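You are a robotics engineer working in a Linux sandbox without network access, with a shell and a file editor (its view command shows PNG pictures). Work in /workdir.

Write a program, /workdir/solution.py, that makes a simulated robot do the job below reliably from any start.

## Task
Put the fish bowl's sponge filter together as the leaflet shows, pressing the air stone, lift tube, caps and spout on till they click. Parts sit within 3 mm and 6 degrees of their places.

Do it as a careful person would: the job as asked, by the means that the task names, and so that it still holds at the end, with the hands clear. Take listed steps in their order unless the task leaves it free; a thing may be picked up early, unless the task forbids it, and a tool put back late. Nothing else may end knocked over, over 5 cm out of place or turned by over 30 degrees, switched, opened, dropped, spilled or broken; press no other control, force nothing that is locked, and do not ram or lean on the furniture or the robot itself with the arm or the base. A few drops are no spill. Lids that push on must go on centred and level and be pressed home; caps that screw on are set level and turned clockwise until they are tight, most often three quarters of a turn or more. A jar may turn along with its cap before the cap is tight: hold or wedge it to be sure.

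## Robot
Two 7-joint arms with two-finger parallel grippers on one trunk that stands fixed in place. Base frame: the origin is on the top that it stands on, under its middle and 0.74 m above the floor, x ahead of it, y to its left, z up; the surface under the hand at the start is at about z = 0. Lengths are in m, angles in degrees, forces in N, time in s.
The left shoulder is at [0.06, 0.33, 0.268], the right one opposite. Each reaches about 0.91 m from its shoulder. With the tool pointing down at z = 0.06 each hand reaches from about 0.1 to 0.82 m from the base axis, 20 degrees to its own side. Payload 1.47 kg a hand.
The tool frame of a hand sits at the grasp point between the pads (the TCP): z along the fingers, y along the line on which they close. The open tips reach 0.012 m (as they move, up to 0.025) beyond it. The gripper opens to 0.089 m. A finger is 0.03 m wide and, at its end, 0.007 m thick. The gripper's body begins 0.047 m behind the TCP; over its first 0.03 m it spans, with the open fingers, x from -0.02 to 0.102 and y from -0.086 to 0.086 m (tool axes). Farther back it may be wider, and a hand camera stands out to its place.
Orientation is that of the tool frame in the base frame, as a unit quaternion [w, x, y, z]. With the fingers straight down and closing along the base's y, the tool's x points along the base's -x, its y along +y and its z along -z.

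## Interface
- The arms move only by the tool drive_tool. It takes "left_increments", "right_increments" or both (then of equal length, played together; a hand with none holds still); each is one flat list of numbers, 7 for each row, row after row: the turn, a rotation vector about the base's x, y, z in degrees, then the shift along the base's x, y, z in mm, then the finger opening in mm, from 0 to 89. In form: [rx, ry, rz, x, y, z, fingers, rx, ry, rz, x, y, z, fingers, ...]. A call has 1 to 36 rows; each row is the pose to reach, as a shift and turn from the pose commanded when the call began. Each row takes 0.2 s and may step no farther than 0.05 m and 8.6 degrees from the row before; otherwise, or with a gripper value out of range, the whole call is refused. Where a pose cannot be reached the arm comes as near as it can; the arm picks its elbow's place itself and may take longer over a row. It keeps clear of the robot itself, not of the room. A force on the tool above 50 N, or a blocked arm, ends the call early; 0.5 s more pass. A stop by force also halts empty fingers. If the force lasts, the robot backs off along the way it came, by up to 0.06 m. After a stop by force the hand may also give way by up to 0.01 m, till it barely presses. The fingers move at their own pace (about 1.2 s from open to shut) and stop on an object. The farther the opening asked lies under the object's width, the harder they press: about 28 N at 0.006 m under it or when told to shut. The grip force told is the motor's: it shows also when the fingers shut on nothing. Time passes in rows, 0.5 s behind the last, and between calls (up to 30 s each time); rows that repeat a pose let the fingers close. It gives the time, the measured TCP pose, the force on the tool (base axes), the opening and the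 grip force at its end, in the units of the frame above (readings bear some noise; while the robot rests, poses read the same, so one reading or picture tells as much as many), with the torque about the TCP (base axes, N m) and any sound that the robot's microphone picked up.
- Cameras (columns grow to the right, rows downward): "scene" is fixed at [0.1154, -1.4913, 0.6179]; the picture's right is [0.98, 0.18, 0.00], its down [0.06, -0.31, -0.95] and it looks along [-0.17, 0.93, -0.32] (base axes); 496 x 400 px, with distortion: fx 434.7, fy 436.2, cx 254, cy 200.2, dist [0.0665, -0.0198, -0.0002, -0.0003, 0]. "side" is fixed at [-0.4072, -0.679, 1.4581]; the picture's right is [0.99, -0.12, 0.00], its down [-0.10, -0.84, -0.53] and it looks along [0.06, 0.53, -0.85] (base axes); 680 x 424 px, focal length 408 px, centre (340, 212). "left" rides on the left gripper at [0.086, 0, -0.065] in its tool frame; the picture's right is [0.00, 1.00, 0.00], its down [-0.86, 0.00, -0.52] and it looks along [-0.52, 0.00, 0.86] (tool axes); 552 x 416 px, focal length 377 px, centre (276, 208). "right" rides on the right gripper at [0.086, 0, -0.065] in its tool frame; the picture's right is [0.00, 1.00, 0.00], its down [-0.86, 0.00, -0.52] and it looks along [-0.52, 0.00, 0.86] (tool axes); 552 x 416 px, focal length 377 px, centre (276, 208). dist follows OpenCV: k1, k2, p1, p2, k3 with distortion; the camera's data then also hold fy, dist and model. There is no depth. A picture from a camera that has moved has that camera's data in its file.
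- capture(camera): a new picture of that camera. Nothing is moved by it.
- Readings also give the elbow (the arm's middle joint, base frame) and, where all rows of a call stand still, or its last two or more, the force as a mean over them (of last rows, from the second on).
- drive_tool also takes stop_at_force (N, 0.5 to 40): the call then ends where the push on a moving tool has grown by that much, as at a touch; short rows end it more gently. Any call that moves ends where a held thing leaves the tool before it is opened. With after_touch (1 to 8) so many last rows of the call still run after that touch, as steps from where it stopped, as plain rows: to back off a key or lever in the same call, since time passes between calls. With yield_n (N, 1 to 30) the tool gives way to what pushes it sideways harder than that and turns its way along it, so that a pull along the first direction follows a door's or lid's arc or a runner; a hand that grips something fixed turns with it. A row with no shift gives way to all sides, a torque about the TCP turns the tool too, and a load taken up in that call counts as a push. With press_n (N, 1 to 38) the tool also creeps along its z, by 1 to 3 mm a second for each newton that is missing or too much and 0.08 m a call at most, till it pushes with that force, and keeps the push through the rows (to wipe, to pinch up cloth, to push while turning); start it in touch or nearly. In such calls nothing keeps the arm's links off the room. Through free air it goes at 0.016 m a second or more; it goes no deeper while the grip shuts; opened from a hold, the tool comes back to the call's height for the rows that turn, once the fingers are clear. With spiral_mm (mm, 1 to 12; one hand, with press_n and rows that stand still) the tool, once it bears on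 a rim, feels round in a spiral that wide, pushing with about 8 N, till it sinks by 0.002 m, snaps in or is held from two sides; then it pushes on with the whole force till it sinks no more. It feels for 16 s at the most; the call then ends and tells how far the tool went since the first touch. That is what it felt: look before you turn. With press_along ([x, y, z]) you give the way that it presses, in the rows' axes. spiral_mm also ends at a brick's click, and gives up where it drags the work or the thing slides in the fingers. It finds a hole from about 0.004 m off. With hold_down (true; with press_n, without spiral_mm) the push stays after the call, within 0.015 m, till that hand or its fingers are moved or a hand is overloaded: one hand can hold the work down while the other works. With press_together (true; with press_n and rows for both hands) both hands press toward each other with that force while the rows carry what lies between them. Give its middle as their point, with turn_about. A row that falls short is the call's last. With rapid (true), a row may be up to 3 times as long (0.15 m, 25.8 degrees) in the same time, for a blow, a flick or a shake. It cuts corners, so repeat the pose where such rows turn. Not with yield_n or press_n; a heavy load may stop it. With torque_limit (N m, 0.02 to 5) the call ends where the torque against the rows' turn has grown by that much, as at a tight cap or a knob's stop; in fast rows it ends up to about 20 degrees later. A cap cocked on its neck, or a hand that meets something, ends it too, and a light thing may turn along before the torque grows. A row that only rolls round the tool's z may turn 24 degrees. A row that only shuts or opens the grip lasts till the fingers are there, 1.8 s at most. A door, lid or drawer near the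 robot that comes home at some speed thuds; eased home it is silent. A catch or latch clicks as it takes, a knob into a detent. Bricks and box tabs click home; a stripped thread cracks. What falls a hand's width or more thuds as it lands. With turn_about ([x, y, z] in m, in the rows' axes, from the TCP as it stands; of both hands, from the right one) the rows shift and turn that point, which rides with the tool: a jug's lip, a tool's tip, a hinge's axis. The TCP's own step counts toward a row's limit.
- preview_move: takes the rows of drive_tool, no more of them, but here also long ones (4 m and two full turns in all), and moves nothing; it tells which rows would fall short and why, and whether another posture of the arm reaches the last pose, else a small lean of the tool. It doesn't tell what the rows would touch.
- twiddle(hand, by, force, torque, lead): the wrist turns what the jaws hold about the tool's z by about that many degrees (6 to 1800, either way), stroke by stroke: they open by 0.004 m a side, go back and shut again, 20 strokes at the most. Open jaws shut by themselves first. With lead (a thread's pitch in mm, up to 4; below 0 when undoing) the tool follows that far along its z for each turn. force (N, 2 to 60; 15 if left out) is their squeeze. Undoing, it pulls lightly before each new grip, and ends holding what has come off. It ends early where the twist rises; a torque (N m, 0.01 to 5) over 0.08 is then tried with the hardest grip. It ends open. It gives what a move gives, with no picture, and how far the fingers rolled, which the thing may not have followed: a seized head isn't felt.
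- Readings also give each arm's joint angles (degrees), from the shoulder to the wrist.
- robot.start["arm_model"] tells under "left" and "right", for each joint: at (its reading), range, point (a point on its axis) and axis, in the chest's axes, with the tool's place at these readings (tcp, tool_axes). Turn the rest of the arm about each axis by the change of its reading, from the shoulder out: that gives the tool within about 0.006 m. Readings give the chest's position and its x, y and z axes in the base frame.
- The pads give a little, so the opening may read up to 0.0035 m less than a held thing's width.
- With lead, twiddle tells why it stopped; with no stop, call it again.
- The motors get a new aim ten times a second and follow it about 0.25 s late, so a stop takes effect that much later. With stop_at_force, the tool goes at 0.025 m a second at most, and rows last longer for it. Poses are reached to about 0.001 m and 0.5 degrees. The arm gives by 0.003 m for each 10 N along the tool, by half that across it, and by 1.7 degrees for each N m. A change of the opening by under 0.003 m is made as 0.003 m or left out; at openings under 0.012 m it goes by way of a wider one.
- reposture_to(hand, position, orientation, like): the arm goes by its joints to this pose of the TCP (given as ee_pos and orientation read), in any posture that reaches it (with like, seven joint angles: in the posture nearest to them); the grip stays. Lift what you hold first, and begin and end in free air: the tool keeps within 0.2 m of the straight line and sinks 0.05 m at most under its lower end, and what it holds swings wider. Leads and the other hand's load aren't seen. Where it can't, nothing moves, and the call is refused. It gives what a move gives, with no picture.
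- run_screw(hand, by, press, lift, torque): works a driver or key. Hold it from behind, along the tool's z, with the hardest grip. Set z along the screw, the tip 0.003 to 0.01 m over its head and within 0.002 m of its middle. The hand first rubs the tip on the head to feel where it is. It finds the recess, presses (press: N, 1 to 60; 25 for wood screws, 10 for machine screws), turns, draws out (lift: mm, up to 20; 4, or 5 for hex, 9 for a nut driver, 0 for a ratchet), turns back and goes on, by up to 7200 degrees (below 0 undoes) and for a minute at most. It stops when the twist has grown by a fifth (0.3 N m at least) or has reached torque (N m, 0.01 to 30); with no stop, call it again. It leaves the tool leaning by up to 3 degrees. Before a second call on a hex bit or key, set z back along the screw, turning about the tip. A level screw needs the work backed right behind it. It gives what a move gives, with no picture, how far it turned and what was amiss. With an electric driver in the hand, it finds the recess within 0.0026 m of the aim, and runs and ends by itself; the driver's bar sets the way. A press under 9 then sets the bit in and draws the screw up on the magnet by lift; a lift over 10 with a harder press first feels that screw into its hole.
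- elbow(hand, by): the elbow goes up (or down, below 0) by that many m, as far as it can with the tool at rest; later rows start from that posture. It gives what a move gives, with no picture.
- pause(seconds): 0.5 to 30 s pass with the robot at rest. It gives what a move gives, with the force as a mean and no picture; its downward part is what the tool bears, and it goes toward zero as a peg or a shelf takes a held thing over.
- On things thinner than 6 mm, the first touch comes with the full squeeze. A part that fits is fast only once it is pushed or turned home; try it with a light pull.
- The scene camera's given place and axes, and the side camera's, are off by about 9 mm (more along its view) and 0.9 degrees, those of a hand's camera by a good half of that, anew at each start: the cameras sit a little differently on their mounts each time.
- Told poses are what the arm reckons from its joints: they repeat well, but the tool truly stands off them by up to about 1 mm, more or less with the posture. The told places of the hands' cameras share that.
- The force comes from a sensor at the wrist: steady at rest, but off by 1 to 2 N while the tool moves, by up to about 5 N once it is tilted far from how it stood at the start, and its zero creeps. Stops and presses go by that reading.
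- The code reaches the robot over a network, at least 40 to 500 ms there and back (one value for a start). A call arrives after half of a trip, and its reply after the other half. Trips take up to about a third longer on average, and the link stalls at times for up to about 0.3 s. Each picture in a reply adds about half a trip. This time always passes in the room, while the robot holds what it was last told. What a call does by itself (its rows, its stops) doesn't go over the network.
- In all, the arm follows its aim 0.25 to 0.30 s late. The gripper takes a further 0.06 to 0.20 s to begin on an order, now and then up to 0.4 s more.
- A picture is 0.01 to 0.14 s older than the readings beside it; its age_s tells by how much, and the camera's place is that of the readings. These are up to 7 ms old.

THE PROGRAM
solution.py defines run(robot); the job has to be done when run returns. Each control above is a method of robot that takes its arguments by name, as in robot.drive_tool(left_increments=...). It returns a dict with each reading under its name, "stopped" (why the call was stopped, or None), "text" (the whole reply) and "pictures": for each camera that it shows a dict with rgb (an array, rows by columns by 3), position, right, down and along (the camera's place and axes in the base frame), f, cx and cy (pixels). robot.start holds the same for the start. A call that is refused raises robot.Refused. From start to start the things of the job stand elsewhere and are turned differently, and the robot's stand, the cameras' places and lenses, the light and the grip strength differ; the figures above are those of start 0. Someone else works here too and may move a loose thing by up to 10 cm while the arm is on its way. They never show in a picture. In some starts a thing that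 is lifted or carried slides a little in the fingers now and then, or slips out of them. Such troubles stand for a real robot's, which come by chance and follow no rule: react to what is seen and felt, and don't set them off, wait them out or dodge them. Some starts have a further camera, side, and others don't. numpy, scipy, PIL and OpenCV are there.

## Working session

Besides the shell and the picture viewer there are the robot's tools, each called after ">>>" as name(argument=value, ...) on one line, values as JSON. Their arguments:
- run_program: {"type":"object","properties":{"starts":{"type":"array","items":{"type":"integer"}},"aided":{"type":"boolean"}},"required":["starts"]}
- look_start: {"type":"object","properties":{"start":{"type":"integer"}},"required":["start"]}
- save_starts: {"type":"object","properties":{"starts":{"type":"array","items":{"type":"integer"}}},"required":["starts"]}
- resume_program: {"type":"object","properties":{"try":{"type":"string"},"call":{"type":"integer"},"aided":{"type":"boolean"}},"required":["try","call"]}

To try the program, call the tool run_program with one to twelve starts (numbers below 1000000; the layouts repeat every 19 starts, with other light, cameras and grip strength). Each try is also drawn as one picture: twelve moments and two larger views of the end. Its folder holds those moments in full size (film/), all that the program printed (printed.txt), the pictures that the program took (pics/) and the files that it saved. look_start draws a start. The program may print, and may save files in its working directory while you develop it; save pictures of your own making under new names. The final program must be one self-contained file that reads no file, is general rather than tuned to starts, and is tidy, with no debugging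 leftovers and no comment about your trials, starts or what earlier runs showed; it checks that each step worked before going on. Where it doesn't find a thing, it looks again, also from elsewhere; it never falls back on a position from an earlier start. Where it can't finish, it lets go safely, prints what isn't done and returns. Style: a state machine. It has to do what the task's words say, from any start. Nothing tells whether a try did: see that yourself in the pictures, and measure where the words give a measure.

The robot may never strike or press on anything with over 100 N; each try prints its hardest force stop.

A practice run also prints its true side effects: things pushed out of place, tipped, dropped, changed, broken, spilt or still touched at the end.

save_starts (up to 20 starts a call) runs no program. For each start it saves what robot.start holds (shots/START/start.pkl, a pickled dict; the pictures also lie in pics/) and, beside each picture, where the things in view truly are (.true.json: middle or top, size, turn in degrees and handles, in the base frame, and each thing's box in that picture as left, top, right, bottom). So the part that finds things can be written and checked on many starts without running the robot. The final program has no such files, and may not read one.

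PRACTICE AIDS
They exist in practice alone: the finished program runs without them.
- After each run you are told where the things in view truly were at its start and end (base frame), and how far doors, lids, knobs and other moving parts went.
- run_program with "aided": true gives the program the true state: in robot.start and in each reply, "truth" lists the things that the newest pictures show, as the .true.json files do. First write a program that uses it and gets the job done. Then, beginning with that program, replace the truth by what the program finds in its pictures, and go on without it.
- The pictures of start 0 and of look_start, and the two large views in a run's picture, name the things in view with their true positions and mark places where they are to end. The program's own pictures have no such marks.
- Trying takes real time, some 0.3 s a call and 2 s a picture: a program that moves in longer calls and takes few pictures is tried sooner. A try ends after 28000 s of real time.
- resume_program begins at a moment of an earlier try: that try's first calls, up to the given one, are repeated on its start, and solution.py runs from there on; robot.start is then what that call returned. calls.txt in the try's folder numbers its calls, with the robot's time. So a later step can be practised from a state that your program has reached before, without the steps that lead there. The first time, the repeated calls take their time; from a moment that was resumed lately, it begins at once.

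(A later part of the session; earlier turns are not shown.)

>>> run_program(starts=[57,58,59,60,61,62,63,65], aided=true)

```text
start 57: the program ran to its end; ended at 322 s after 199 calls; force stops 0; side effects: none; picture: runs/033_start57/film.png
truly, at the start (base frame, m): strainer tube middle [0.365, 0.13, 0.055], turned -90.0 degrees; coarse filter sponge middle [0.265, 0.26, 0.025], turned -8.0 degrees; fine filter sponge middle [0.435, -0.252, 0.016], turned -29.0 degrees; strainer tube middle [0.305, 0.13, 0.055], turned -90.0 degrees; coarse filter sponge middle [0.19, 0.21, 0.022], turned -113.0 degrees; fine filter sponge middle [0.182, 0.002, 0.02], turned 103.0 degrees; lift tube middle [0.365, -0.08, 0.058], turned -90.0 degrees; filter spout middle [0.169, -0.091, 0.011], turned -115.0 degrees; strainer cap middle [0.328, 0.297, 0.016], turned 123.0 degrees; strainer cap middle [0.248, -0.149, 0.016], turned -167.0 degrees; filter leaflet middle [0.549, 0.078, 0.133], turned -88.0 degrees; filter foot middle [0.336, 0.025, 0.028], turned -90.0 degrees; beige work board middle [0.31, 0.025, 0.014], turned -90.0 degrees; candle cup middle [0.39, 0.345, 0.026], turned -90.0 degrees; candle cup middle [0.31, 0.345, 0.026], turned -90.0 degrees; candle cup middle [0.23, 0.345, 0.026], turned -90.0 degrees
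truly, at the end (base frame, m): strainer tube middle [0.365, 0.13, 0.055], turned -90.0 degrees; coarse filter sponge middle [0.265, 0.26, 0.025], turned -8.0 degrees; fine filter sponge middle [0.435, -0.252, 0.016], turned -29.0 degrees; strainer tube middle [0.305, 0.13, 0.055], turned -90.0 degrees; coarse filter sponge middle [0.19, 0.21, 0.022], turned -113.0 degrees; fine filter sponge middle [0.182, 0.002, 0.02], turned 104.0 degrees; air stone middle [0.331, 0.025, 0.052], turned -100.0 degrees; lift tube middle [0.331, 0.026, 0.083], turned -12.0 degrees; filter spout middle [0.169, -0.091, 0.011], turned -115.0 degrees; strainer cap middle [0.328, 0.297, 0.016], turned 123.0 degrees; strainer cap middle [0.248, -0.149, 0.016], turned -167.0 degrees; crystal ball middle [0.23, 0.83, 0.028], turned -90.0 degrees; crystal ball middle [0.31, 0.83, 0.028], turned -90.0 degrees; pink candle middle [0.22, 0.588, 0.059], turned -90.0 degrees; spool spacer middle [0.22, 0.65, 0.016], turned -90.0 degrees; green candle middle [0.22, 0.543, 0.059], turned -90.0 degrees
air stone fitted
pick: the hand was stopped as it rose
press: the lift tube does not go on
press: the lift tube does not go on
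press: the lift tube does not go on
recover: there is no room to put the lift tube down
recover: there is no room to put the lift tube down
recover: there is no room to put the lift tube down
recover: there is no room to put the lift tube down
recover: there is no room to put the lift tube down
recover: there is no room to put the lift tube down
recover: there is no room to put the lift tube down
recover: there is no room to put the lift tube down
recover: there is no room to put the lift tube down
recover: there is no room to put the lift tube down
recover: there is no room to put the lift tube down
recover: there is no room to put the lift tube down
recover: there is no room to put the lift tube down
recover: there is no room to put the lift tube down
recover: there is no room to put the lift tube down
recover: there is no room to put the lift tube down
recover: there is no room to put the lift tube down
recover: there is no room to put the lift tube down
recover: there is no room to put the lift tube down
recover: there is no room to put the lift tube down
recover: there is no room to put the lift tube down
recover: there is no room to put the lift tube down
recover: there is no room to put the lift tube down
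recover: there is no room to put the lift tube down
recover: there is no room to put the lift tube down
recover: there is no room to put the lift tube down
recover: there is no room to put the lift tube down
recover: there is no room to put the lift tube down
recover: there is no room to put the lift tube down
recover: there is no room to put the lift tube down
recover: there is no room to put the lift tube down
recover: there is no room to put the lift tube down
recover: there is no room to put the lift tube down
recover: there is no room to put the lift tube down
recover: there is no room to put the lift tube down
recover: there is no room to put the lift tube down
recover: there is no room to put the lift tube down
there is no room to put the lift tube down
not done: lift tube, strainer tube, strainer tube, coarse sponge, coarse sponge, fine sponge, fine sponge, cap, cap, spout

start 58: the program ran to its end; ended at 2112 s after 1058 calls; force stops 1, the hardest at 50 N; side effects: none; picture: runs/033_start58/film.png
truly, at the start (base frame, m): strainer tube middle [0.415, 0.08, 0.055], turned -90.0 degrees; coarse filter sponge middle [0.342, 0.195, 0.025], turned 54.0 degrees; fine filter sponge middle [0.447, -0.189, 0.025], turned -9.0 degrees; strainer tube middle [0.355, 0.08, 0.055], turned -90.0 degrees; coarse filter sponge middle [0.264, 0.207, 0.025], turned -128.0 degrees; fine filter sponge middle [0.239, -0.265, 0.021], turned 76.0 degrees; air stone middle [0.234, 0.035, 0.005], turned 62.0 degrees; lift tube middle [0.415, -0.13, 0.058], turned -90.0 degrees; filter spout middle [0.278, 0.1, 0.023], turned 58.0 degrees; strainer cap middle [0.267, -0.049, 0.016], turned -71.0 degrees; strainer cap middle [0.311, 0.047, 0.016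], turned 78.0 degrees; filter foot middle [0.386, -0.025, 0.028], turned -90.0 degrees; filter leaflet middle [0.598, 0.008, 0.133], turned -89.0 degrees; beige work board middle [0.36, -0.025, 0.014], turned -90.0 degrees; candle cup middle [0.36, 0.295, 0.026], turned -90.0 degrees; candle cup middle [0.28, 0.295, 0.026], turned -90.0 degrees
truly, at the end (base frame, m): strainer tube middle [0.4, -0.059, 0.061], turned -13.0 degrees; coarse filter sponge middle [0.405, 0.009, 0.051], turned 123.0 degrees; fine filter sponge middle [0.405, 0.009, 0.082], turned 110.0 degrees; strainer tube middle [0.405, 0.009, 0.061], turned -174.0 degrees; coarse filter sponge middle [0.4, -0.058, 0.051], turned 146.0 degrees; fine filter sponge middle [0.4, -0.059, 0.082], turned 6.0 degrees; lift tube middle [0.402, -0.025, 0.082], turned -65.0 degrees; filter spout middle [0.394, -0.024, 0.137], turned -95.0 degrees; strainer cap middle [0.4, -0.059, 0.105], turned -62.0 degrees; strainer cap middle [0.405, 0.009, 0.105], turned 129.0 degrees; crystal ball middle [0.28, 0.78, 0.028], turned -90.0 degrees; crystal ball middle [0.36, 0.78, 0.028], turned -90.0 degrees; pink candle middle [0.27, 0.538, 0.059], turned -90.0 degrees; green candle middle [0.27, 0.493, 0.059], turned -90.0 degrees; crystal ball middle [0.44, 0.78, 0.028], turned -90.0 degrees
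set_down: the left arm was stopped on its way
recover: the air stone is no longer between the fingers
pick: the fingers met something on their way round the air stone
air stone fitted
pick: the hand was stopped as it rose
lift tube fitted
pick: the hand was stopped as it rose
recover: the strainer tube is no longer between the fingers
strainer tube fitted
thread: the strainer tube does not go on
strainer tube fitted
coarse sponge fitted
pick: the hand was stopped as it rose
align: the coarse sponge is no longer between the fingers
check: the coarse sponge is not in its place
coarse sponge fitted
pick: the hand was stopped as it rose
recover: the fine sponge is no longer between the fingers
fine sponge fitted
fine sponge fitted
pick: the hand was stopped as it rose
recover: the cap is no longer between the fingers
cap fitted
cap fitted
align: the right arm was stopped on its way
recover: the spout is no longer between the fingers
spout fitted
the filter is put together

start 59: the program ran to its end; ended at 1880 s after 1152 calls; force stops 0; side effects: none; picture: runs/033_start59/film.png
truly, at the start (base frame, m): strainer tube middle [0.315, 0.18, 0.055], turned -90.0 degrees; coarse filter sponge middle [0.17, 0.263, 0.025], turned 6.0 degrees; fine filter sponge middle [0.268, -0.197, 0.021], turned -113.0 degrees; strainer tube middle [0.255, 0.18, 0.055], turned -90.0 degrees; coarse filter sponge middle [0.13, 0.157, 0.02], turned 81.0 degrees; fine filter sponge middle [0.261, -0.043, 0.025], turned -23.0 degrees; air stone middle [0.189, -0.143, 0.014], turned 56.0 degrees; lift tube middle [0.315, -0.03, 0.058], turned -90.0 degrees; filter spout middle [0.188, 0.069, 0.023], turned 68.0 degrees; strainer cap middle [0.131, -0.027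, 0.007], turned 120.0 degrees; strainer cap middle [0.362, 0.246, 0.016], turned -106.0 degrees; filter leaflet middle [0.495, 0.071, 0.133], turned -90.0 degrees; candle cup middle [0.34, 0.395, 0.026], turned -90.0 degrees; filter foot middle [0.286, 0.075, 0.028], turned -90.0 degrees; candle cup middle [0.26, 0.395, 0.026], turned -90.0 degrees; beige work board middle [0.26, 0.075, 0.014], turned -90.0 degrees
truly, at the end (base frame, m): strainer tube middle [0.22, 0.051, 0.018], turned 5.0 degrees; coarse filter sponge middle [0.172, 0.262, 0.025], turned 6.0 degrees; fine filter sponge middle [0.265, -0.192, 0.023], turned -107.0 degrees; strainer tube middle [0.282, 0.107, 0.061], turned 19.0 degrees; coarse filter sponge middle [0.131, 0.155, 0.02], turned 75.0 degrees; fine filter sponge middle [0.262, -0.043, 0.025], turned -23.0 degrees; air stone middle [0.281, 0.073, 0.052], turned -152.0 degrees; lift tube middle [0.281, 0.073, 0.082], turned 134.0 degrees; filter spout middle [0.188, 0.067, 0.023], turned 63.0 degrees; strainer cap middle [0.131, -0.027, 0.007], turned 120.0 degrees; strainer cap middle [0.362, 0.245, 0.016], turned -105.0 degrees; pink candle middle [0.17, 0.638, 0.059], turned -90.0 degrees; crystal ball middle [0.18, 0.88, 0.028], turned -90.0 degrees; green candle middle [0.17, 0.593, 0.059], turned -90.0 degrees; candle holder base middle [0.3, 0.675, 0.105], turned -90.0 degrees; dark green work board middle [0.26, 0.675, 0.005], turned -90.0 degrees
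pick: the hand was stopped as it rose
recover: the air stone is no longer between the fingers
air stone fitted
lift tube fitted
align: the right arm was stopped on its way
recover: the strainer tube is no longer between the fingers
thread: the strainer tube does not go on
thread: the strainer tube does not go on
thread: the strainer tube does not go on
thread: the strainer tube does not go on
press: the strainer tube does not go on
press: the strainer tube does not go on
thread: the strainer tube does not go on
thread: the strainer tube does not go on
press: the strainer tube does not go on
strainer tube fitted
thread: the strainer tube does not go on
thread: the strainer tube does not go on
press: the strainer tube does not go on
press: the strainer tube does not go on
recover: there is no room to put the strainer tube down
recover: there is no room to put the strainer tube down
recover: there is no room to put the strainer tube down
recover: there is no room to put the strainer tube down
recover: there is no room to put the strainer tube down
recover: there is no room to put the strainer tube down
recover: there is no room to put the strainer tube down
recover: there is no room to put the strainer tube down
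recover: there is no room to put the strainer tube down
recover: there is no room to put the strainer tube down
recover: there is no room to put the strainer tube down
recover: there is no room to put the strainer tube down
recover: there is no room to put the strainer tube down
recover: there is no room to put the strainer tube down
recover: there is no room to put the strainer tube down
recover: there is no room to put the strainer tube down
recover: there is no room to put the strainer tube down
recover: there is no room to put the strainer tube down
recover: there is no room to put the strainer tube down
recover: there is no room to put the strainer tube down
recover: there is no room to put the strainer tube down
recover: there is no room to put the strainer tube down
recover: there is no room to put the strainer tube down
recover: there is no room to put the strainer tube down
there is no room to put the strainer tube down
not done: strainer tube, coarse sponge, coarse sponge, fine sponge, fine sponge, cap, cap, spout

start 60: the program ran to its end; ended at 1658 s after 868 calls; force stops 0; side effects: none; picture: runs/033_start60/film.png
truly, at the start (base frame, m): strainer tube middle [0.315, 0.08, 0.055], turned -90.0 degrees; coarse filter sponge middle [0.356, 0.241, 0.025], turned -101.0 degrees; fine filter sponge middle [0.309, -0.307, 0.02], turned 136.0 degrees; strainer tube middle [0.255, 0.08, 0.055], turned -90.0 degrees; coarse filter sponge middle [0.197, 0.184, 0.025], turned -101.0 degrees; fine filter sponge middle [0.13, -0.056, 0.02], turned -142.0 degrees; air stone middle [0.264, -0.234, 0.014], turned 9.0 degrees; lift tube middle [0.315, -0.13, 0.058], turned -90.0 degrees; filter spout middle [0.24, -0.131, 0.023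], turned -111.0 degrees; strainer cap middle [0.13, 0.018, 0.007], turned -55.0 degrees; strainer cap middle [0.18, -0.163, 0.016], turned -167.0 degrees; filter leaflet middle [0.5, -0.072, 0.133], turned -88.0 degrees; filter foot middle [0.286, -0.025, 0.028], turned -90.0 degrees; beige work board middle [0.26, -0.025, 0.014], turned -90.0 degrees; second window handle middle [0.679, 0.257, 0.537], turned to 0.0 degrees (shut 0.0, open 90.0); candle cup middle [0.34, 0.295, 0.026], turned -90.0 degrees
truly, at the end (base frame, m): strainer tube middle [0.28, -0.059, 0.061], turned -10.0 degrees; coarse filter sponge middle [0.281, -0.058, 0.051], turned -120.0 degrees; fine filter sponge middle [0.281, -0.058, 0.082], turned 123.0 degrees; strainer tube middle [0.279, 0.009, 0.061], turned -93.0 degrees; coarse filter sponge middle [0.279, 0.01, 0.051], turned 59.0 degrees; fine filter sponge middle [0.279, 0.01, 0.082], turned -45.0 degrees; lift tube middle [0.28, -0.025, 0.082], turned 140.0 degrees; filter spout middle [0.176, -0.209, 0.023], turned -117.0 degrees; strainer cap middle [0.28, -0.059, 0.105], turned -92.0 degrees; crystal ball middle [0.18, 0.78, 0.028], turned -90.0 degrees; crystal ball middle [0.26, 0.78, 0.028], turned -90.0 degrees; crystal ball middle [0.34, 0.78, 0.028], turned -90.0 degrees; pink candle middle [0.17, 0.538, 0.059], turned -90.0 degrees; green candle middle [0.17, 0.493, 0.059], turned -90.0 degrees; candle holder base middle [0.3, 0.575, 0.105], turned -90.0 degrees; dark green work board middle [0.26, 0.575, 0.005], turned -90.0 degrees
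truly, parts that move: second window handle turns from 0 (shut) to 90 (open) degrees: 0 at the start, 0 to 0 on the way, 0 at the end
pick: the hand was stopped as it rose
recover: the air stone is no longer between the fingers
air stone fitted
align: the left arm was stopped on its way
recover: the lift tube is no longer between the fingers
lift tube fitted
pick: the hand was stopped as it rose
recover: the strainer tube is no longer between the fingers
strainer tube fitted
strainer tube fitted
pick: the hand was stopped as it rose
align: the coarse sponge is no longer between the fingers
check: the coarse sponge is not in its place
coarse sponge fitted
coarse sponge fitted
pick: the hand was stopped as it rose
thread: the fine sponge does not go on
fine sponge fitted
fine sponge fitted
pick: the hand was stopped as it rose
cap fitted
cap fitted
align: the left arm was stopped on its way
recover: the spout is no longer between the fingers
set_down: something is on the spot that looked free
recover: there is no room to put the spout down
recover: there is no room to put the spout down
recover: there is no room to put the spout down
recover: there is no room to put the spout down
recover: there is no room to put the spout down
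recover: there is no room to put the spout down
recover: there is no room to put the spout down
recover: there is no room to put the spout down
recover: there is no room to put the spout down
recover: there is no room to put the spout down
recover: there is no room to put the spout down
recover: there is no room to put the spout down
recover: there is no room to put the spout down
recover: there is no room to put the spout down
recover: there is no room to put the spout down
recover: there is no room to put the spout down
recover: there is no room to put the spout down
recover: there is no room to put the spout down
recover: there is no room to put the spout down
recover: there is no room to put the spout down
recover: there is no room to put the spout down
recover: there is no room to put the spout down
recover: there is no room to put the spout down
recover: there is no room to put the spout down
recover: there is no room to put the spout down
recover: there is no room to put the spout down
there is no room to put the spout down
not done: spout

start 61: the program ran to its end; ended at 1783 s after 972 calls; force stops 0; side effects: none; picture: runs/033_start61/film.png
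truly, at the start (base frame, m): strainer tube middle [0.315, 0.18, 0.055], turned -90.0 degrees; coarse filter sponge middle [0.333, 0.301, 0.025], turned -151.0 degrees; fine filter sponge middle [0.326, -0.104, 0.025], turned -109.0 degrees; strainer tube middle [0.255, 0.18, 0.055], turned -90.0 degrees; coarse filter sponge middle [0.218, 0.282, 0.025], turned 111.0 degrees; fine filter sponge middle [0.22, -0.152, 0.025], turned -38.0 degrees; air stone middle [0.162, -0.072, 0.014], turned -11.0 degrees; lift tube middle [0.315, -0.03, 0.058], turned -90.0 degrees; filter spout middle [0.128, -0.045, 0.011], turned -79.0 degrees; strainer cap middle [0.171, 0.166, 0.016], turned -112.0 degrees; strainer cap middle [0.145, 0.113, 0.013], turned -171.0 degrees; filter leaflet middle [0.5, 0.131, 0.133], turned -88.0 degrees; candle cup middle [0.34, 0.395, 0.026], turned -90.0 degrees; filter foot middle [0.286, 0.075, 0.028], turned -90.0 degrees; candle cup middle [0.26, 0.395, 0.026], turned -90.0 degrees; beige work board middle [0.26, 0.075, 0.014], turned -90.0 degrees
truly, at the end (base frame, m): coarse filter sponge middle [0.281, 0.043, 0.051], turned -47.0 degrees; fine filter sponge middle [0.281, 0.111, 0.082], turned 22.0 degrees; strainer tube middle [0.281, 0.111, 0.061], turned 177.0 degrees; coarse filter sponge middle [0.281, 0.111, 0.051], turned -142.0 degrees; fine filter sponge middle [0.281, 0.043, 0.082], turned -150.0 degrees; lift tube middle [0.28, 0.077, 0.082], turned 83.0 degrees; filter spout middle [0.272, 0.077, 0.137], turned -90.0 degrees; strainer cap middle [0.281, 0.111, 0.105], turned 146.0 degrees; strainer cap middle [0.28, 0.043, 0.105], turned -43.0 degrees; pink candle middle [0.17, 0.638, 0.059], turned -90.0 degrees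; crystal ball middle [0.18, 0.88, 0.028], turned -90.0 degrees; crystal ball middle [0.26, 0.88, 0.028], turned -90.0 degrees; green candle middle [0.17, 0.593, 0.059], turned -90.0 degrees; candle holder base middle [0.3, 0.675, 0.105], turned -90.0 degrees; dark green work board middle [0.26, 0.675, 0.005], turned -90.0 degrees; cream candle middle [0.17, 0.548, 0.059], turned -90.0 degrees
air stone fitted
pick: the hand was stopped as it rose
recover: the lift tube is no longer between the fingers
lift tube fitted
pick: the hand was stopped as it rose
recover: the strainer tube is no longer between the fingers
strainer tube fitted
strainer tube fitted
pick: the hand was stopped as it rose
recover: the coarse sponge is no longer between the fingers
coarse sponge fitted
coarse sponge fitted
align: the right arm was stopped on its way
recover: the fine sponge is no longer between the fingers
fine sponge fitted
fine sponge fitted
pick: the hand was stopped as it rose
recover: the cap is no longer between the fingers
cap fitted
thread: the cap does not go on
cap fitted
pick: the hand was stopped as it rose
recover: the spout is no longer between the fingers
spout fitted
the filter is put together

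start 62: the program ran to its end; ended at 653 s after 352 calls; force stops 0; side effects: none; picture: runs/033_start62/film.png
truly, at the start (base frame, m): strainer tube middle [0.365, 0.13, 0.055], turned -90.0 degrees; coarse filter sponge middle [0.369, 0.198, 0.025], turned 91.0 degrees; fine filter sponge middle [0.418, -0.254, 0.02], turned 49.0 degrees; strainer tube middle [0.305, 0.13, 0.055], turned -90.0 degrees; coarse filter sponge middle [0.246, 0.283, 0.025], turned -9.0 degrees; fine filter sponge middle [0.182, -0.092, 0.02], turned -132.0 degrees; air stone middle [0.301, -0.209, 0.014], turned -139.0 degrees; lift tube middle [0.365, -0.08, 0.058], turned -90.0 degrees; filter spout middle [0.242, -0.01, 0.023], turned 127.0 degrees; strainer cap middle [0.218, 0.142, 0.016], turned -179.0 degrees; strainer cap middle [0.4, 0.297, 0.012], turned 63.0 degrees; filter leaflet middle [0.552, 0.01, 0.133], turned -91.0 degrees; filter foot middle [0.336, 0.025, 0.028], turned -90.0 degrees; candle cup middle [0.39, 0.345, 0.026], turned -90.0 degrees; candle cup middle [0.31, 0.345, 0.026], turned -90.0 degrees; beige work board middle [0.31, 0.025, 0.014], turned -90.0 degrees
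truly, at the end (base frame, m): strainer tube middle [0.365, 0.13, 0.055], turned -90.0 degrees; coarse filter sponge middle [0.369, 0.198, 0.025], turned 91.0 degrees; fine filter sponge middle [0.418, -0.254, 0.02], turned 49.0 degrees; strainer tube middle [0.305, 0.13, 0.055], turned -90.0 degrees; coarse filter sponge middle [0.246, 0.283, 0.025], turned -9.0 degrees; fine filter sponge middle [0.182, -0.092, 0.02], turned -132.0 degrees; lift tube middle [0.33, 0.025, 0.083], turned 64.0 degrees; filter spout middle [0.242, -0.01, 0.023], turned 127.0 degrees; strainer cap middle [0.218, 0.142, 0.016], turned -179.0 degrees; strainer cap middle [0.4, 0.296, 0.011], turned 63.0 degrees; crystal ball middle [0.23, 0.83, 0.028], turned -90.0 degrees; crystal ball middle [0.31, 0.83, 0.028], turned -90.0 degrees; pink candle middle [0.22, 0.588, 0.059], turned -90.0 degrees; green candle middle [0.22, 0.543, 0.059], turned -90.0 degrees; crystal ball middle [0.39, 0.83, 0.028], turned -90.0 degrees; dark green work board middle [0.31, 0.625, 0.005], turned -90.0 degrees
set_down: the left arm was stopped on its way
recover: the air stone is no longer between the fingers
air stone fitted
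align: the left arm was stopped on its way
recover: the lift tube is no longer between the fingers
inspect: the lift tube is not where it was seen
inspect: the lift tube is not where it was seen
not done: lift tube, strainer tube, strainer tube, coarse sponge, coarse sponge, fine sponge, fine sponge, cap, cap, spout

start 63: the program ran to its end; ended at 1467 s after 585 calls; force stops 0; side effects: none; picture: runs/033_start63/film.png
truly, at the start (base frame, m): strainer tube middle [0.415, 0.13, 0.055], turned -90.0 degrees; coarse filter sponge middle [0.382, 0.283, 0.025], turned 142.0 degrees; fine filter sponge middle [0.484, -0.246, 0.02], turned -44.0 degrees; strainer tube middle [0.355, 0.13, 0.055], turned -90.0 degrees; coarse filter sponge middle [0.272, 0.223, 0.025], turned 162.0 degrees; fine filter sponge middle [0.23, 0.121, 0.02], turned -151.0 degrees; lift tube middle [0.415, -0.08, 0.058], turned -90.0 degrees; filter spout middle [0.302, 0.001, 0.023], turned -165.0 degrees; strainer cap middle [0.462, 0.163, 0.016], turned 40.0 degrees; candle cup middle [0.44, 0.345, 0.026], turned -90.0 degrees; filter leaflet middle [0.604, 0.048, 0.133], turned -87.0 degrees; candle cup middle [0.36, 0.345, 0.026], turned -90.0 degrees; filter foot middle [0.386, 0.025, 0.028], turned -90.0 degrees; candle cup middle [0.28, 0.345, 0.026], turned -90.0 degrees; beige work board middle [0.36, 0.025, 0.014], turned -90.0 degrees; drip dish middle [0.45, 0.42, 0.016], turned -90.0 degrees
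truly, at the end (base frame, m): strainer tube middle [0.415, 0.13, 0.055], turned -90.0 degrees; coarse filter sponge middle [0.382, 0.283, 0.025], turned 142.0 degrees; fine filter sponge middle [0.484, -0.246, 0.02], turned -44.0 degrees; strainer tube middle [0.355, 0.13, 0.055], turned -90.0 degrees; coarse filter sponge middle [0.272, 0.223, 0.025], turned 162.0 degrees; fine filter sponge middle [0.23, 0.121, 0.02], turned -151.0 degrees; air stone middle [0.145, -0.302, 0.005], turned 163.0 degrees; lift tube middle [0.415, -0.08, 0.058], turned -90.0 degrees; filter spout middle [0.302, 0.001, 0.023], turned -165.0 degrees; strainer cap middle [0.462, 0.163, 0.016], turned 40.0 degrees; crystal ball middle [0.28, 0.83, 0.028], turned -90.0 degrees; pink candle middle [0.27, 0.588, 0.059], turned -90.0 degrees; crystal ball middle [0.36, 0.83, 0.028], turned -90.0 degrees; green candle middle [0.27, 0.543, 0.059], turned -90.0 degrees; candle block middle [0.27, 0.543, 0.022], turned -90.0 degrees; cream candle middle [0.27, 0.498, 0.059], turned -90.0 degrees
pick: the hand was stopped as it rose
recover: the air stone is no longer between the fingers
pick: the grip on the air stone is 2 mm wide
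nudge: the fingers can't get at the air stone
nudge: the fingers can't get at the air stone
nudge: the fingers can't get at the air stone
nudge: the fingers can't get at the air stone
nudge: the fingers can't get at the air stone
nudge: the left arm finds no way there
nudge: the fingers can't get at the air stone
nudge: the fingers can't get at the air stone
nudge: the fingers can't get at the air stone
nudge: the fingers can't get at the air stone
nudge: the left arm finds no way there
nudge: the fingers can't get at the air stone
nudge: the fingers can't get at the air stone
nudge: the fingers can't get at the air stone
nudge: the fingers can't get at the air stone
nudge: the fingers can't get at the air stone
nudge: the fingers can't get at the air stone
nudge: the fingers can't get at the air stone
nudge: the fingers can't get at the air stone
not done: air stone, lift tube, strainer tube, strainer tube, coarse sponge, coarse sponge, fine sponge, fine sponge, cap, cap, spout

start 65: the program ran to its end; ended at 1306 s after 632 calls; force stops 0; side effects: none; picture: runs/033_start65/film.png
truly, at the start (base frame, m): strainer tube middle [0.415, 0.13, 0.055], turned -90.0 degrees; coarse filter sponge middle [0.305, -0.033, 0.025], turned -8.0 degrees; fine filter sponge middle [0.453, -0.133, 0.025], turned 51.0 degrees; strainer tube middle [0.355, 0.13, 0.055], turned -90.0 degrees; coarse filter sponge middle [0.379, 0.195, 0.025], turned -36.0 degrees; fine filter sponge middle [0.253, -0.196, 0.025], turned 129.0 degrees; lift tube middle [0.415, -0.08, 0.058], turned -90.0 degrees; filter spout middle [0.366, -0.26, 0.011], turned 45.0 degrees; strainer cap middle [0.262, 0.069, 0.016], turned 19.0 degrees; strainer cap middle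 [0.243, 0.149, 0.013], turned -113.0 degrees; filter foot middle [0.386, 0.025, 0.028], turned -90.0 degrees; beige work board middle [0.36, 0.025, 0.014], turned -90.0 degrees; filter leaflet middle [0.603, 0.022, 0.133], turned -88.0 degrees; candle cup middle [0.44, 0.345, 0.026], turned -90.0 degrees; candle cup middle [0.36, 0.345, 0.026], turned -90.0 degrees; candle cup middle [0.28, 0.345, 0.026], turned -90.0 degrees
truly, at the end (base frame, m): strainer tube middle [0.415, 0.13, 0.055], turned -90.0 degrees; coarse filter sponge middle [0.305, -0.033, 0.025], turned -8.0 degrees; fine filter sponge middle [0.453, -0.133, 0.025], turned 51.0 degrees; strainer tube middle [0.355, 0.13, 0.055], turned -90.0 degrees; coarse filter sponge middle [0.379, 0.195, 0.025], turned -36.0 degrees; fine filter sponge middle [0.253, -0.196, 0.025], turned 129.0 degrees; air stone middle [0.401, -0.065, 0.014], turned -17.0 degrees; lift tube middle [0.415, -0.08, 0.058], turned -90.0 degrees; filter spout middle [0.366, -0.26, 0.011], turned 45.0 degrees; strainer cap middle [0.262, 0.069, 0.016], turned 19.0 degrees; strainer cap middle [0.243, 0.149, 0.013], turned -112.0 degrees; crystal ball middle [0.28, 0.83, 0.028], turned -90.0 degrees; pink candle middle [0.27, 0.588, 0.059], turned -90.0 degrees; spool spacer middle [0.27, 0.65, 0.016], turned -90.0 degrees; crystal ball middle [0.36, 0.83, 0.028], turned -90.0 degrees; green candle middle [0.27, 0.543, 0.059], turned -90.0 degrees
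align: the left arm was stopped on its way
recover: the air stone is no longer between the fingers
inspect: the air stone is not where it was seen
inspect: the air stone is not where it was seen
nudge: the fingers can't get at the air stone
nudge: the fingers can't get at the air stone
nudge: the fingers can't get at the air stone
nudge: the fingers can't get at the air stone
nudge: the fingers can't get at the air stone
nudge: the fingers can't get at the air stone
nudge: the fingers can't get at the air stone
nudge: the fingers can't get at the air stone
nudge: the fingers can't get at the air stone
nudge: the fingers can't get at the air stone
nudge: the fingers can't get at the air stone
nudge: the fingers can't get at the air stone
nudge: the fingers can't get at the air stone
nudge: the fingers can't get at the air stone
nudge: the fingers can't get at the air stone
nudge: the fingers can't get at the air stone
nudge: the fingers can't get at the air stone
nudge: the fingers can't get at the air stone
not done: air stone, lift tube, strainer tube, strainer tube, coarse sponge, coarse sponge, fine sponge, fine sponge, cap, cap, spout
```

```bash
cd /workdir; cat src/p4_plan.py
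```

```text
# ---------------------------------------------------------------- planning

RELEASE = 0.009


@dataclass
class Purchase:
    """Where the pads can bear on a part: the part's pose once it is gripped and, in its frame, the direction
    of closing, the line of touch midway between the pads and the point on it to aim at."""
    cost: float
    pose: Pose
    closing: np.ndarray
    width: float
    line: np.ndarray
    aim: np.ndarray
    least_play: float = 0.0


@dataclass
class Grasp:
    """A way to take a part: the tool's pose, and the part as it then lies in the tool's frame."""
    tool: Pose
    held: Thing
    width: float
    opening: float
    cost: float


@dataclass
class Goal:
    """A pose to bring a part to, how far it may fall to get there, and the cost of what has to follow."""
    pose: Pose
    fall: float = 0.0
    onward: float = 0.0
    seat: Seat = None


@dataclass
class Plan:
    hand: Hand = None
    grasp: Grasp = None
    goal: Goal = None
    fall: float = 0.0
    cost: float = 14.0


def lean(tool):
    return angle(tool.axis, -Z)


def way_out(tool):
    """The direction nearest to straight up in which the pads slide off a part."""
    return unit(Z - tool.R[:, 1] * tool.R[2, 1])


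def is_hidden(target, eye, things):
    for thing in things:
        back = thing.pose.inverse()
        for solid in thing.kind.solids:
            enter, leave = solid.crossing(back @ eye, back.R @ (target - eye))
            if 0 < enter < min(leave, 0.95):
                return True
    return False


def purchases(part):
    """Across the part, end to end, or, for the air stone, askew, so that the closing fingers turn it."""
    kind, pose, lying = part.kind, part.pose, 60 < part.tilt < 120
    line = np.arange(0.0005, kind.length, MM)[:, None] * Z
    aim, width = (kind.length - kind.bite / 2) * Z, 2 * kind.radius
    if kind is SPOUT:
        off = (NOZZLE_LENGTH - kind.radius) / 2 * X
        on_nozzle = line[np.abs(line[:, 2] - NOZZLE_HEIGHT) < NOZZLE_RADIUS] + off
        for side in (-1, 1):
            yield Purchase(0, pose, side * Y, width, line, aim)
            yield Purchase(1.5, pose, side * X, NOZZLE_LENGTH + kind.radius, on_nozzle, NOZZLE_HEIGHT * Z + off)
    else:
        across = unit(np.cross(Z, pose.axis)) if 1 < part.tilt < 179 else Y
        across = unit(across - pose.axis * (across @ pose.axis))
        pose = Pose(pose.p, np.c_[np.cross(across, pose.axis), across, pose.axis])
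        for spin in range(0, 360, 15):
            yield Purchase(0, pose @ Pose(axes=turn(spin * Z)), Y, width, line, aim)
    for side in (-1, 1) * lying:
        if kind in TUBES + (STONE,):
            for share in (0.25, 0.5):
                yield Purchase(2, pose, side * Y, width, line, share * kind.length * Z)
        if kind not in TUBES:
            chord = np.arange(-0.6 * kind.radius, 0.61 * kind.radius, MM)[:, None] * np.cross(pose.R[2], Z)
            yield Purchase(1.5, pose, side * Z, kind.length, kind.middle + chord, kind.middle)
        for skew in (-25, -13, 13, 25) * (kind is STONE):
            yield Purchase(3, pose.turned(skew * Z, part.middle), side * Y, width, line, kind.middle, abs(skew) / 2 * MM)


def lean_cost(degrees):
    return 0.012 * degrees + 0.3 * (degrees / 45) ** 2


def approaches(part, slope):
    """Each purchase with each direction that the fingers can come from, the most upright first."""
    found = []
    either_end = [part, part.flipped()] if part.kind in SPONGES and part.tilt > 60 else [part]
    for purchase in itertools.chain(*map(purchases, either_end)):
        pose, closing = purchase.pose, purchase.pose.R @ purchase.closing
        if abs(closing[2]) > slope:
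            continue
        straight = pose.R[:, 0] if purchase.closing[2] else -pose.axis
        for degrees in range(-180, 180, 5 if 60 < part.tilt < 120 or part.kind is SPOUT else 10):
            along = turn(degrees * closing) @ straight
            if angle(along, -Z) < 57:
                axes = np.c_[np.cross(closing, along), closing, along]
                found.append((purchase.cost + lean_cost(angle(along, -Z)), purchase, axes))
    return sorted(found, key=lambda entry: entry[0])


class Planner:
    """Weighs ways to grip a part and to bring it to its seat, or to where it can be gripped better."""

    def __init__(self, bench, hands, active, part=None, shunned=(), lays=0):
        self.bench, self.hands, self.active, self.part = bench, hands, active, part
        self.shunned, self.lays = shunned, lays
        self.relief = bench.relief(but=part)
        self.efforts = {}

    def effort(self, hand, tool, rise=0.05):
        """How awkward it is for an arm to come down to a pose."""
        key = (hand.name, rise, *(tool.p / 0.004).round(), *tool.R.ravel().round(2))
        if key not in self.efforts:
            self.efforts[key] = max(self.posture(hand, tool.shifted(up * Z)) for up in {0, rise})
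        return self.efforts[key]

    def posture(self, hand, tool):
        joints = hand.chain.solve(tool)
        if joints is None or hand.chain.forearm_gap(joints, self.relief) < 0:
            return np.inf
        body = tool @ body_skin()[::5]
        nearness = [max(0.0, 0.1 - np.linalg.norm((body - post.pose.p)[:, :2], axis=1).min())
                    for post in self.bench.posts]
        other_shoulder = hand.chain.shoulder * [1, -1, 1] + [0, 0.06 * hand.side, 0.015]
        nearness.append(max(0.0, 0.1 - np.linalg.norm(body - other_shoulder, axis=1).min()))
        if max(nearness) > 0.022:
            return np.inf
        refusals = sum(tool.is_near(Pose(level(pose.p) + tool.p * Z, pose.R), 0.03, 20) for pose in hand.barred)
        return hand.chain.strain(joints) + sum(nearness) / 0.012 + 3 * refusals

    def reluctance(self, tool):
        """A cost for poses that have failed before; after two failures they are out."""
        failures = sum(tool.is_near(other, 0.02, 20) for other in self.shunned)
        return 2.5 * failures if failures < 2 else np.inf

    def shortfall(self, tool, opening):
        """How far the hand would have to rise from a pose to be clear of everything."""
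        width = round(opening / MM)
        return max(0.0, 0.0007 - self.relief.gap(tool @ finger_skin(width), 0.002),
                   0.003 - self.relief.gap(tool @ bulk_skin(width), 0.004))

    def crowding(self, tool, opening):
        """A cost for coming close to things."""
        width = round(opening / MM)
        fingers = self.relief.gaps(tool @ finger_skin(width), (0.004, 0.006, 0.012))
        bulk = self.relief.gaps(tool @ bulk_skin(width), (0.008, 0.014, 0.026))
        return float(np.less(fingers, 0) @ [1.0, 0.5, 0.25] + np.less(bulk, [0.0025, 0.005, 0.008]) @ [0.8, 0.3, 0.15])

    def grasp(self, kind, purchase, axes):
        """The best place for the pads on a line of touch, coming from one direction; None if there is none."""
        pose, width = purchase.pose, purchase.width
        line, aim, tip = pose @ purchase.line, pose @ purchase.aim, tip_reach(width)
        spots = np.array([(x, 0, tip - depth) for x in np.arange(-12, 12.1, 2) * MM
                          for depth in np.linspace(0.002, kind.bite / 2, 10)])
        touch = (line - aim) @ axes + spots[:, None]
        aside, beyond = np.abs(touch[..., 0]), touch[..., 2] - tip
        length = ((aside < 0.014) & (beyond < -0.0013) & (aside + beyond < 0.0113)).sum(1) * MM
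        wanted = min(kind.bite - 0.001, len(line) * MM)
        costs = 2 * (1 - np.minimum(length / wanted, 1)) + np.abs(spots[:, 0]) / 0.02
        best = None
        for play, tight in ((0.014, 0.0), (0.009, 0.4), (0.005, 1.2)):
            if play < purchase.least_play:
                break
            tips = np.vstack([tip_skin(round(opening / MM)) for opening in (width, width + play)])
            gaps = self.relief.gaps(tips @ axes.T + (aim - spots @ axes.T)[:, None], (0.002, 0.004, 0.006))
            totals = np.where((gaps[0] > 0.0008) & (length > 0.0045),
                              costs + tight + 1.0 * (gaps[1] < 0) + 0.5 * (gaps[2] < 0), np.inf)
            k = totals.argmin()
            tool = Pose(aim - axes @ spots[k], axes)
            if np.isfinite(totals[k]) and self.shortfall(tool, width + play) == 0:
                cost = costs[k] + tight + self.crowding(tool, width + play)
                if best is None or cost < best.cost:
                    best = Grasp(tool, Thing(kind, tool.inverse() @ pose), width, width + play, cost)
                if gaps[2][k] > 0:
                    break
        return best

    def blindness(self, hand, grasp, goal):
        """A cost for a seat that fitted parts hide from the camera while the part hovers over it."""
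        if goal.seat is None:
            return 0.0
        hovering = goal.pose.shifted(goal.seat.hover * Z)
        eye = (hovering @ grasp.held.pose.inverse() @ hand.mount).p
        entry = goal.pose.p + goal.seat.depth * Z
        hiding = [thing for thing in self.bench.fitted if norm(level(thing.middle - entry)) > 0.01]
        return 0.8 * sum(is_hidden(point, eye, hiding) for point in (entry, hovering.p))

    def placing(self, hand, grasp, goals, limit):
        """The cheapest of the goals for a part in this grasp, as a plan."""
        best, options = Plan(cost=limit), []
        for goal in goals:
            tool = goal.pose @ grasp.held.pose.inverse()
            if lean(tool) < (47 if goal.seat else 53) and abs(tool.R[2, 1]) < 0.3:
                options.append((goal.onward + (1.8 if goal.seat else 1) * lean_cost(lean(tool)), goal, tool))
        for cost, goal, tool in sorted(options, key=lambda option: option[0]):
            if cost >= best.cost:
                break
            opening = grasp.width + RELEASE
            fall = self.shortfall(tool, opening)
            if fall <= goal.fall:
                tool = tool.shifted(fall * Z)
                cost += fall / 0.012 + self.crowding(tool, opening) + self.blindness(hand, grasp, goal)
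                if cost < best.cost:
                    cost += self.effort(hand, tool)
                if cost < best.cost:
                    best = Plan(hand, grasp, goal, fall, cost)
        return best

    def cheapest(self, part, goals, limit=Plan.cost, slope=0.6):
        """The cheapest plan that takes a part to one of the goals."""
        best, least = Plan(cost=limit), min(goal.onward for goal in goals)
        ups = np.array([goal.pose.R[2] for goal in goals])
        for cost, purchase, axes in approaches(part, slope):
            if cost + least > best.cost - 0.1:
                break
            if (ups @ (purchase.pose.R.T @ axes[:, 2])).min() > -np.cos(np.radians(47 if goals[0].seat else 53)):
                continue
            grasp = self.grasp(part.kind, purchase, axes)
            if grasp is None:
                continue
            cost += grasp.cost + self.reluctance(grasp.tool)
            cost += 0.4 * (part.kind is SPOUT) * (1 - grasp.held.pose.R[0, 0])
            for hand in self.hands:
                spent = cost + 1.2 * (hand is not self.active)
                if spent + least < best.cost:
                    spent += self.effort(hand, grasp.tool)
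                if spent + least < best.cost:
                    plan = self.placing(hand, grasp, goals, best.cost - spent)
                    if plan.hand:
                        plan.cost += spent
                        best = plan
        return best

    def seat_goals(self, seat):
        pose = seat.pose(self.bench.foot)
        return [Goal(pose @ Pose(axes=turn(spin * Z)), 0.018 * (seat.kind in SPONGES), seat=seat)
                for spin in (range(0, 360, 15) if seat.kind is not SPOUT else [0])]

    def goals_on(self, spot, kind, groups, following):
        """Goals on a spot, from groups of attitudes that look alike, with the cost of the best that can follow."""
        goals = []
        for group in groups:
            things = [resting(kind, axes, spot, self.bench.ground) for axes in group]
            if self.relief.gap(things[0].pose @ kind_skin(kind), 0.004) > -0.001:
                onward = self.cheapest(things[0], following, 22.0, 0.25).cost if following else 0.0
                goals += [Goal(thing.pose, 0.008, onward + (1.5 + self.lays) * (thing.tilt > 45)) for thing in things]
        return goals

    def rest_goals(self, kind, seat=None, inverted=False):
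        """Poses on the free board; given the seat, each with the cost of going on from there."""
        yaws = [turn(yaw * Z) for yaw in range(0, 360, 15)]
        rolls = [[SPOUT_ROLL, 90], [-SPOUT_ROLL, -90]] if kind is SPOUT else [[0, 180]]
        lying = [[yaw @ turn(90 * Y) @ turn(roll * Z) for roll in group] for yaw in yaws[::2] for group in rolls]
        standing = [[yaw] for yaw in yaws[::2]] if kind is SPOUT else [yaws] * kind.stands
        on_head = [[axes @ turn(180 * X) for axes in group] for group in standing] * inverted
        final, goals = self.seat_goals(seat) if seat else [], []
        for spot in self.bench.free_spots(self.relief):
            upright = self.goals_on(spot, kind, standing, final)
            flat = self.goals_on(spot, kind, lying, final and (upright or final))
            goals += upright + flat + self.goals_on(spot, kind, on_head, final and (flat or final))
        return goals

    def plan(self, seat, lay_anew=False):
        """Straight to the seat if that goes well, else by way of a free spot. None if there is no grip."""
        direct = Plan() if lay_anew else self.cheapest(self.part, self.seat_goals(seat))
        if direct.cost > (3.5 if self.part.tilt < 45 else 5.5) + self.lays or not direct.hand:
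            goals = self.rest_goals(seat.kind, seat, self.part.tilt > 120)
            staged = self.cheapest(self.part, goals, direct.cost - 1.5 if direct.hand else 36) if goals else Plan()
            if staged.hand:
                return staged
        return direct if direct.hand else None

    def shoves(self):
        """The ways that the part can be pushed along the ground, each with the room that it has at the end."""
        skin = self.part.pose @ kind_skin(self.part.kind)
        floor = skin[:, 2].min()
        room = (np.minimum(room_map(self.relief.heights > floor + 0.004), 0.04)
                + np.minimum(room_map(self.relief.heights > 0.05), 0.12))
        least = min(0.0, self.relief.gap(skin)) - 0.002
        for way in map(toward, range(0, 360, 15)):
            for length in np.arange(0.005, 0.081, 0.005):
                if self.relief.gap(skin + length * way) < least:
                    break
                if length > 0.018:
                    yield room[Relief.cells(self.part.middle + length * way)] + 0.3 * length, length * way

    def nudge(self):
        """A stroke of the shut fingers that pushes the part to where it has more room: hand, start and shift."""
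        part, best = self.part, (18.0, None, None, None)
        skin, shoves = part.pose @ kind_skin(part.kind), sorted(self.shoves(), key=lambda shove: -shove[0])
        leans = [np.zeros(3)] + [degrees * toward(bearing) for degrees in (20, 35) for bearing in range(0, 360, 45)]
        for (room, shift), leaning, quarter in itertools.product(shoves, leans, range(4)):
            cost = (shoves[0][0] - room) / 0.01 + lean_cost(norm(leaning)) + 0.5 * (quarter % 2 == 0)
            if cost > best[0]:
                continue
            way, axes = unit(shift), tool_axes(heading(shift) + 90 * quarter, leaning)
            tips = finger_skin(0) @ axes.T
            tips = tips[tips[:, 2] < tips[:, 2].min() + np.ptp(skin[:, 2]) / 2]
            place = level(part.middle - tips.mean(0)) + (skin[:, 2].min() + 0.002 - tips[:, 2].min()) * Z
            start = Pose(place + ((skin @ way).min() - 0.004 - ((tips + place) @ way).max()) * way, axes)
            rise = max(self.shortfall(start.shifted(share * shift), 0) for share in (0, 0.3, 0.6, 1))
            if rise > 0.4 * np.ptp(skin[:, 2]):
                continue
            start = start.shifted(rise * Z)
            cost += 3 * self.crowding(start, 0) + rise / 0.002 + self.reluctance(start)
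            for hand in self.hands:
                spent = cost + max(self.effort(hand, start), self.effort(hand, start.shifted(shift)))
                if spent < best[0]:
                    best = (spent, hand, start, shift)
        return best[1:]

    def leaflet_stroke(self, part):
        """A stroke of the shut fingers that slides the leaflet back from a part: hand, start and shift."""
        leaflet, best = self.bench.leaflets[0].pose, (12.0, None, None, None)
        way, beside = leaflet.R[:, 0], (leaflet.inverse() @ part.middle)[1]
        for aside, degrees, quarter in itertools.product(np.arange(-0.1, 0.11, 0.02), (10, 20, 35), range(4)):
            axes = tool_axes(heading(way) + 90 * quarter, degrees * np.cross(way, Z))
            tips = finger_skin(0) @ axes.T
            tips = tips[tips[:, 2] < tips[:, 2].min() + 0.006]
            place = [-(tips @ way).max(), np.clip(beside + aside, -0.19, 0.19), 0.016 - tips[:, 2].min()]
            start = Pose(leaflet @ place, axes)
            if self.shortfall(start, 0) == 0:
                cost = abs(aside) / 0.03 + self.crowding(start, 0) + self.reluctance(start)
                for hand in self.hands:
                    spent = cost + max(self.effort(hand, start), self.effort(hand, start.shifted(0.027 * way)))
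                    if spent < best[0]:
                        best = (spent, hand, start, 0.027 * way)
        return best[1:]

    def viewpoints(self, hand, target, bearings, slants, distances):
        """Poses from which a hand's camera sees a place, each with its cost and bearing, the cheapest first."""
        airspace, found = self.bench.airspace(), []
        hiding = [thing for thing in self.bench.things(self.part) if norm(level(thing.middle - target)) > 0.02]
        for bearing in bearings:
            for (k, distance), (j, slant) in itertools.product(enumerate(distances), enumerate(slants)):
                tool = hand.view_pose(target, distance, bearing, slant)
                eye = (tool @ hand.mount).p
                if airspace.gap(tool @ hand.skin(hand.OPEN), 0.016) > 0.002 and not is_hidden(target, eye, hiding):
                    found.append((0.5 * (k + j) + self.effort(hand, tool, 0), bearing, tool))
                    if found[-1][0] < 0.5 * (k + j + 1):
                        break
        return sorted((entry for entry in found if entry[0] < 5), key=lambda entry: entry[0])
```

```bash
cd /workdir; grep -n "PRACTICE DROP" runs/033_start57/log.txt; awk '/^PICK.*lift/{p=1} p' runs/033_start57/log.txt | cut -c1-190 | head -48
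```

```text
71:      PRACTICE DROP at [363.0, -80.0, 117.0]
PICK  [t 158 call 89 pic 20 left] lift tube
    fit lift tube 1 v [20] sup 0.73 d [-1.2, 0.7, -0.3] r [-0.0, -0.0, 0.0]
      overlap lift tube 0.78
      #97 n18 d[-0.1, 0.3, -59.8] {'stop_at_force': 3.0} p [363.9, -79.9, 102.3] F [0.0, 0.4, 0.3] w32.0 g0.0   
      #100 n3 d[0.0, 0.0, 0.0]  p [363.6, -80.2, 102.0] F [0.0, 0.4, 0.2] w18.9 g27.9   
      PRACTICE DROP at [363.0, -80.0, 117.0]
  TROUBLE the hand was stopped as it rose
RECOVER  [t 182 call 102 pic 21 left] lift tube
    fit lift tube 1 v [21] sup 0.87 d [-0.5, 0.2, 0.1] r [-0.2, 1.1, 0.1]
    fit foot 2 v [22] sup 0.87 d [-0.1, 0.5, -1.1] r [0.0, 0.0, 0.2]
ALIGN  [t 182 call 104 pic 23 left] lift tube
    fit lift tube 1 v [23] sup 0.64 d [-1.1, -0.1, 0.1] r [-0.2, 0.0, 0.0]
    fit lift tube 1 v [23] sup 0.48 d [1.7, 0.1, 0.2] r [0.0, 2.1, 0.1]
    fit lift tube 1 v [23] sup 0.69 d [-1.6, -0.0, 14.3] r [-0.2, -1.7, 0.0]
    fit foot 2 v [23] sup 0.85 d [-0.7, -0.6, -0.8] r [0.0, -0.0, -0.0]
    target [330.3, 24.8, 31.3] held mid [331.6, 26.7, 135.9]
    truth [([331.0, 27.0, 121.0], 1, -15.0)]
THREAD  [t 186 call 107 pic 24 left] lift tube
      #108 n6 d[-1.6, -1.7, -21.0] {'stop_at_force': 5} p [329.2, 21.8, 159.7] F [0.3, 0.3, -0.1] w18.9 g28.0 tip [330.2, 24.0, 66.2]  
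      #109 n2 d[0.2, 0.8, -1.4]  p [329.8, 23.4, 158.2] F [0.1, 0.1, 0.1] w18.9 g28.0 tip [330.9, 25.5, 64.7]  
      #110 n2 d[-0.5, -0.7, 0.1]  p [329.1, 21.9, 158.3] F [0.2, 0.4, -0.1] w18.9 g27.9 tip [330.2, 24.0, 64.8]  
      #111 n2 d[0.2, 0.8, -0.0]  p [328.9, 23.2, 157.8] F [0.3, 0.4, 0.0] w18.9 g28.2 tip [330.0, 25.3, 64.3]  
      #112 n9 d[0.0, 0.0, -8.5] {'stop_at_force': 6} p [328.9, 23.2, 149.8] F [0.1, 0.3, 0.0] w18.9 g28.1 tip [329.9, 25.4, 56.3]  
PRESS  [t 194 call 112 pic 24 left] lift tube
      #113 n13 d[0.0, 0.0, -28.0] {'stop_at_force': 5} p [329.6, 23.1, 141.9] F [0.0, 0.2, 1.2] w18.9 g28.3 tip [330.6, 25.3, 48.4]  stopped in row 4 (left hand): FORCE tool got
      #114 n11 d[0.0, 0.0, -20.1] {'stop_at_force': 6} p [330.1, 22.7, 141.8] F [0.0, 0.6, 1.3] w18.9 g28.2 tip [331.1, 24.9, 48.3]  stopped in row 3 (left hand): FORCE tool got
      #115 n2 d[0.0, 0.0, 0.0] {'press_n': 9, 'spiral_mm': 4, 'press_along': [0, 0, -1]} p [329.5, 22.6, 138.9] F [-1.6, -1.0, 8.7] w18.4 g28.2 tip [330.4, 24.0, 45.4]  the left tool went si
      #116 n2 d[0.8, -1.4, 3.5]  p [329.6, 22.4, 139.4] F [-0.1, -0.8, 2.7] w18.4 g28.0 tip [330.7, 24.5, 45.9]  
      #117 n2 d[0.3, -0.5, 1.1]  p [329.6, 23.0, 139.5] F [0.4, -1.6, 0.8] w18.4 g27.5 tip [330.5, 25.0, 46.0]  
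      #118 n2 d[0.1, -0.4, 0.4]  p [329.6, 22.8, 139.7] F [0.5, -0.7, 0.6] w18.4 g27.9 tip [330.3, 25.1, 46.2]  
      #119 n10 d[0.0, 0.0, -17.9] {'stop_at_force': 9} p [329.9, 22.3, 139.5] F [-0.1, 0.8, 2.2] w18.4 g27.2 tip [330.6, 24.8, 46.1]  stopped in row 3 (left hand): FORCE tool got
      #120 n2 d[0.2, -0.2, 0.9]  p [329.7, 22.6, 139.8] F [0.2, 0.4, 0.6] w18.4 g27.9 tip [330.4, 25.1, 46.4]  
      #121 n9 d[0.0, 0.0, 25.5]  p [330.3, 22.8, 165.4] F [0.3, 0.6, -0.2] w18.4 g27.8 tip [331.1, 25.2, 72.0]  
  TROUBLE the lift tube does not go on
RECOVER  [t 221 call 121 pic 24 left] lift tube
    fit lift tube 1 v [24] sup 0.57 d [-0.8, -0.1, 0.1] r [0.1, 0.4, 0.0]
    fit lift tube 1 v [24] sup 0.49 d [2.8, 0.1, 0.2] r [0.3, 1.9, 0.1]
    fit lift tube 1 v [24] sup 0.57 d [-1.8, -0.1, 10.3] r [0.1, 2.1, 0.0]
    fit foot 2 v [25] sup 0.91 d [0.2, -0.5, 0.7] r [-0.0, -0.0, -0.0]
ALIGN  [t 221 call 123 pic 26 left] lift tube
    fit lift tube 1 v [26] sup 0.55 d [0.4, 0.0, 0.1] r [0.3, 0.5, 0.0]
    fit lift tube 1 v [26] sup 0.53 d [3.3, 0.2, 0.2] r [0.1, 2.1, 0.1]
    fit lift tube 1 v [26] sup 0.67 d [0.2, 0.0, 7.3] r [0.0, 2.1, 0.0]
    fit foot 2 v [26] sup 0.92 d [-0.1, -0.3, 0.2] r [-0.0, 0.0, -0.0]
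    target [330.5, 24.0, 32.1] held mid [330.4, 24.1, 135.6]
    truth [([330.0, 24.0, 124.0], 0, -3.0)]
THREAD  [t 224 call 126 pic 27 left] lift tube
      #127 n5 d[0.4, -0.5, -20.0] {'stop_at_force': 5} p [330.1, 20.2, 160.3] F [0.3, 0.1, -0.2] w18.4 g27.5 tip [331.2, 23.7, 66.7]  
```

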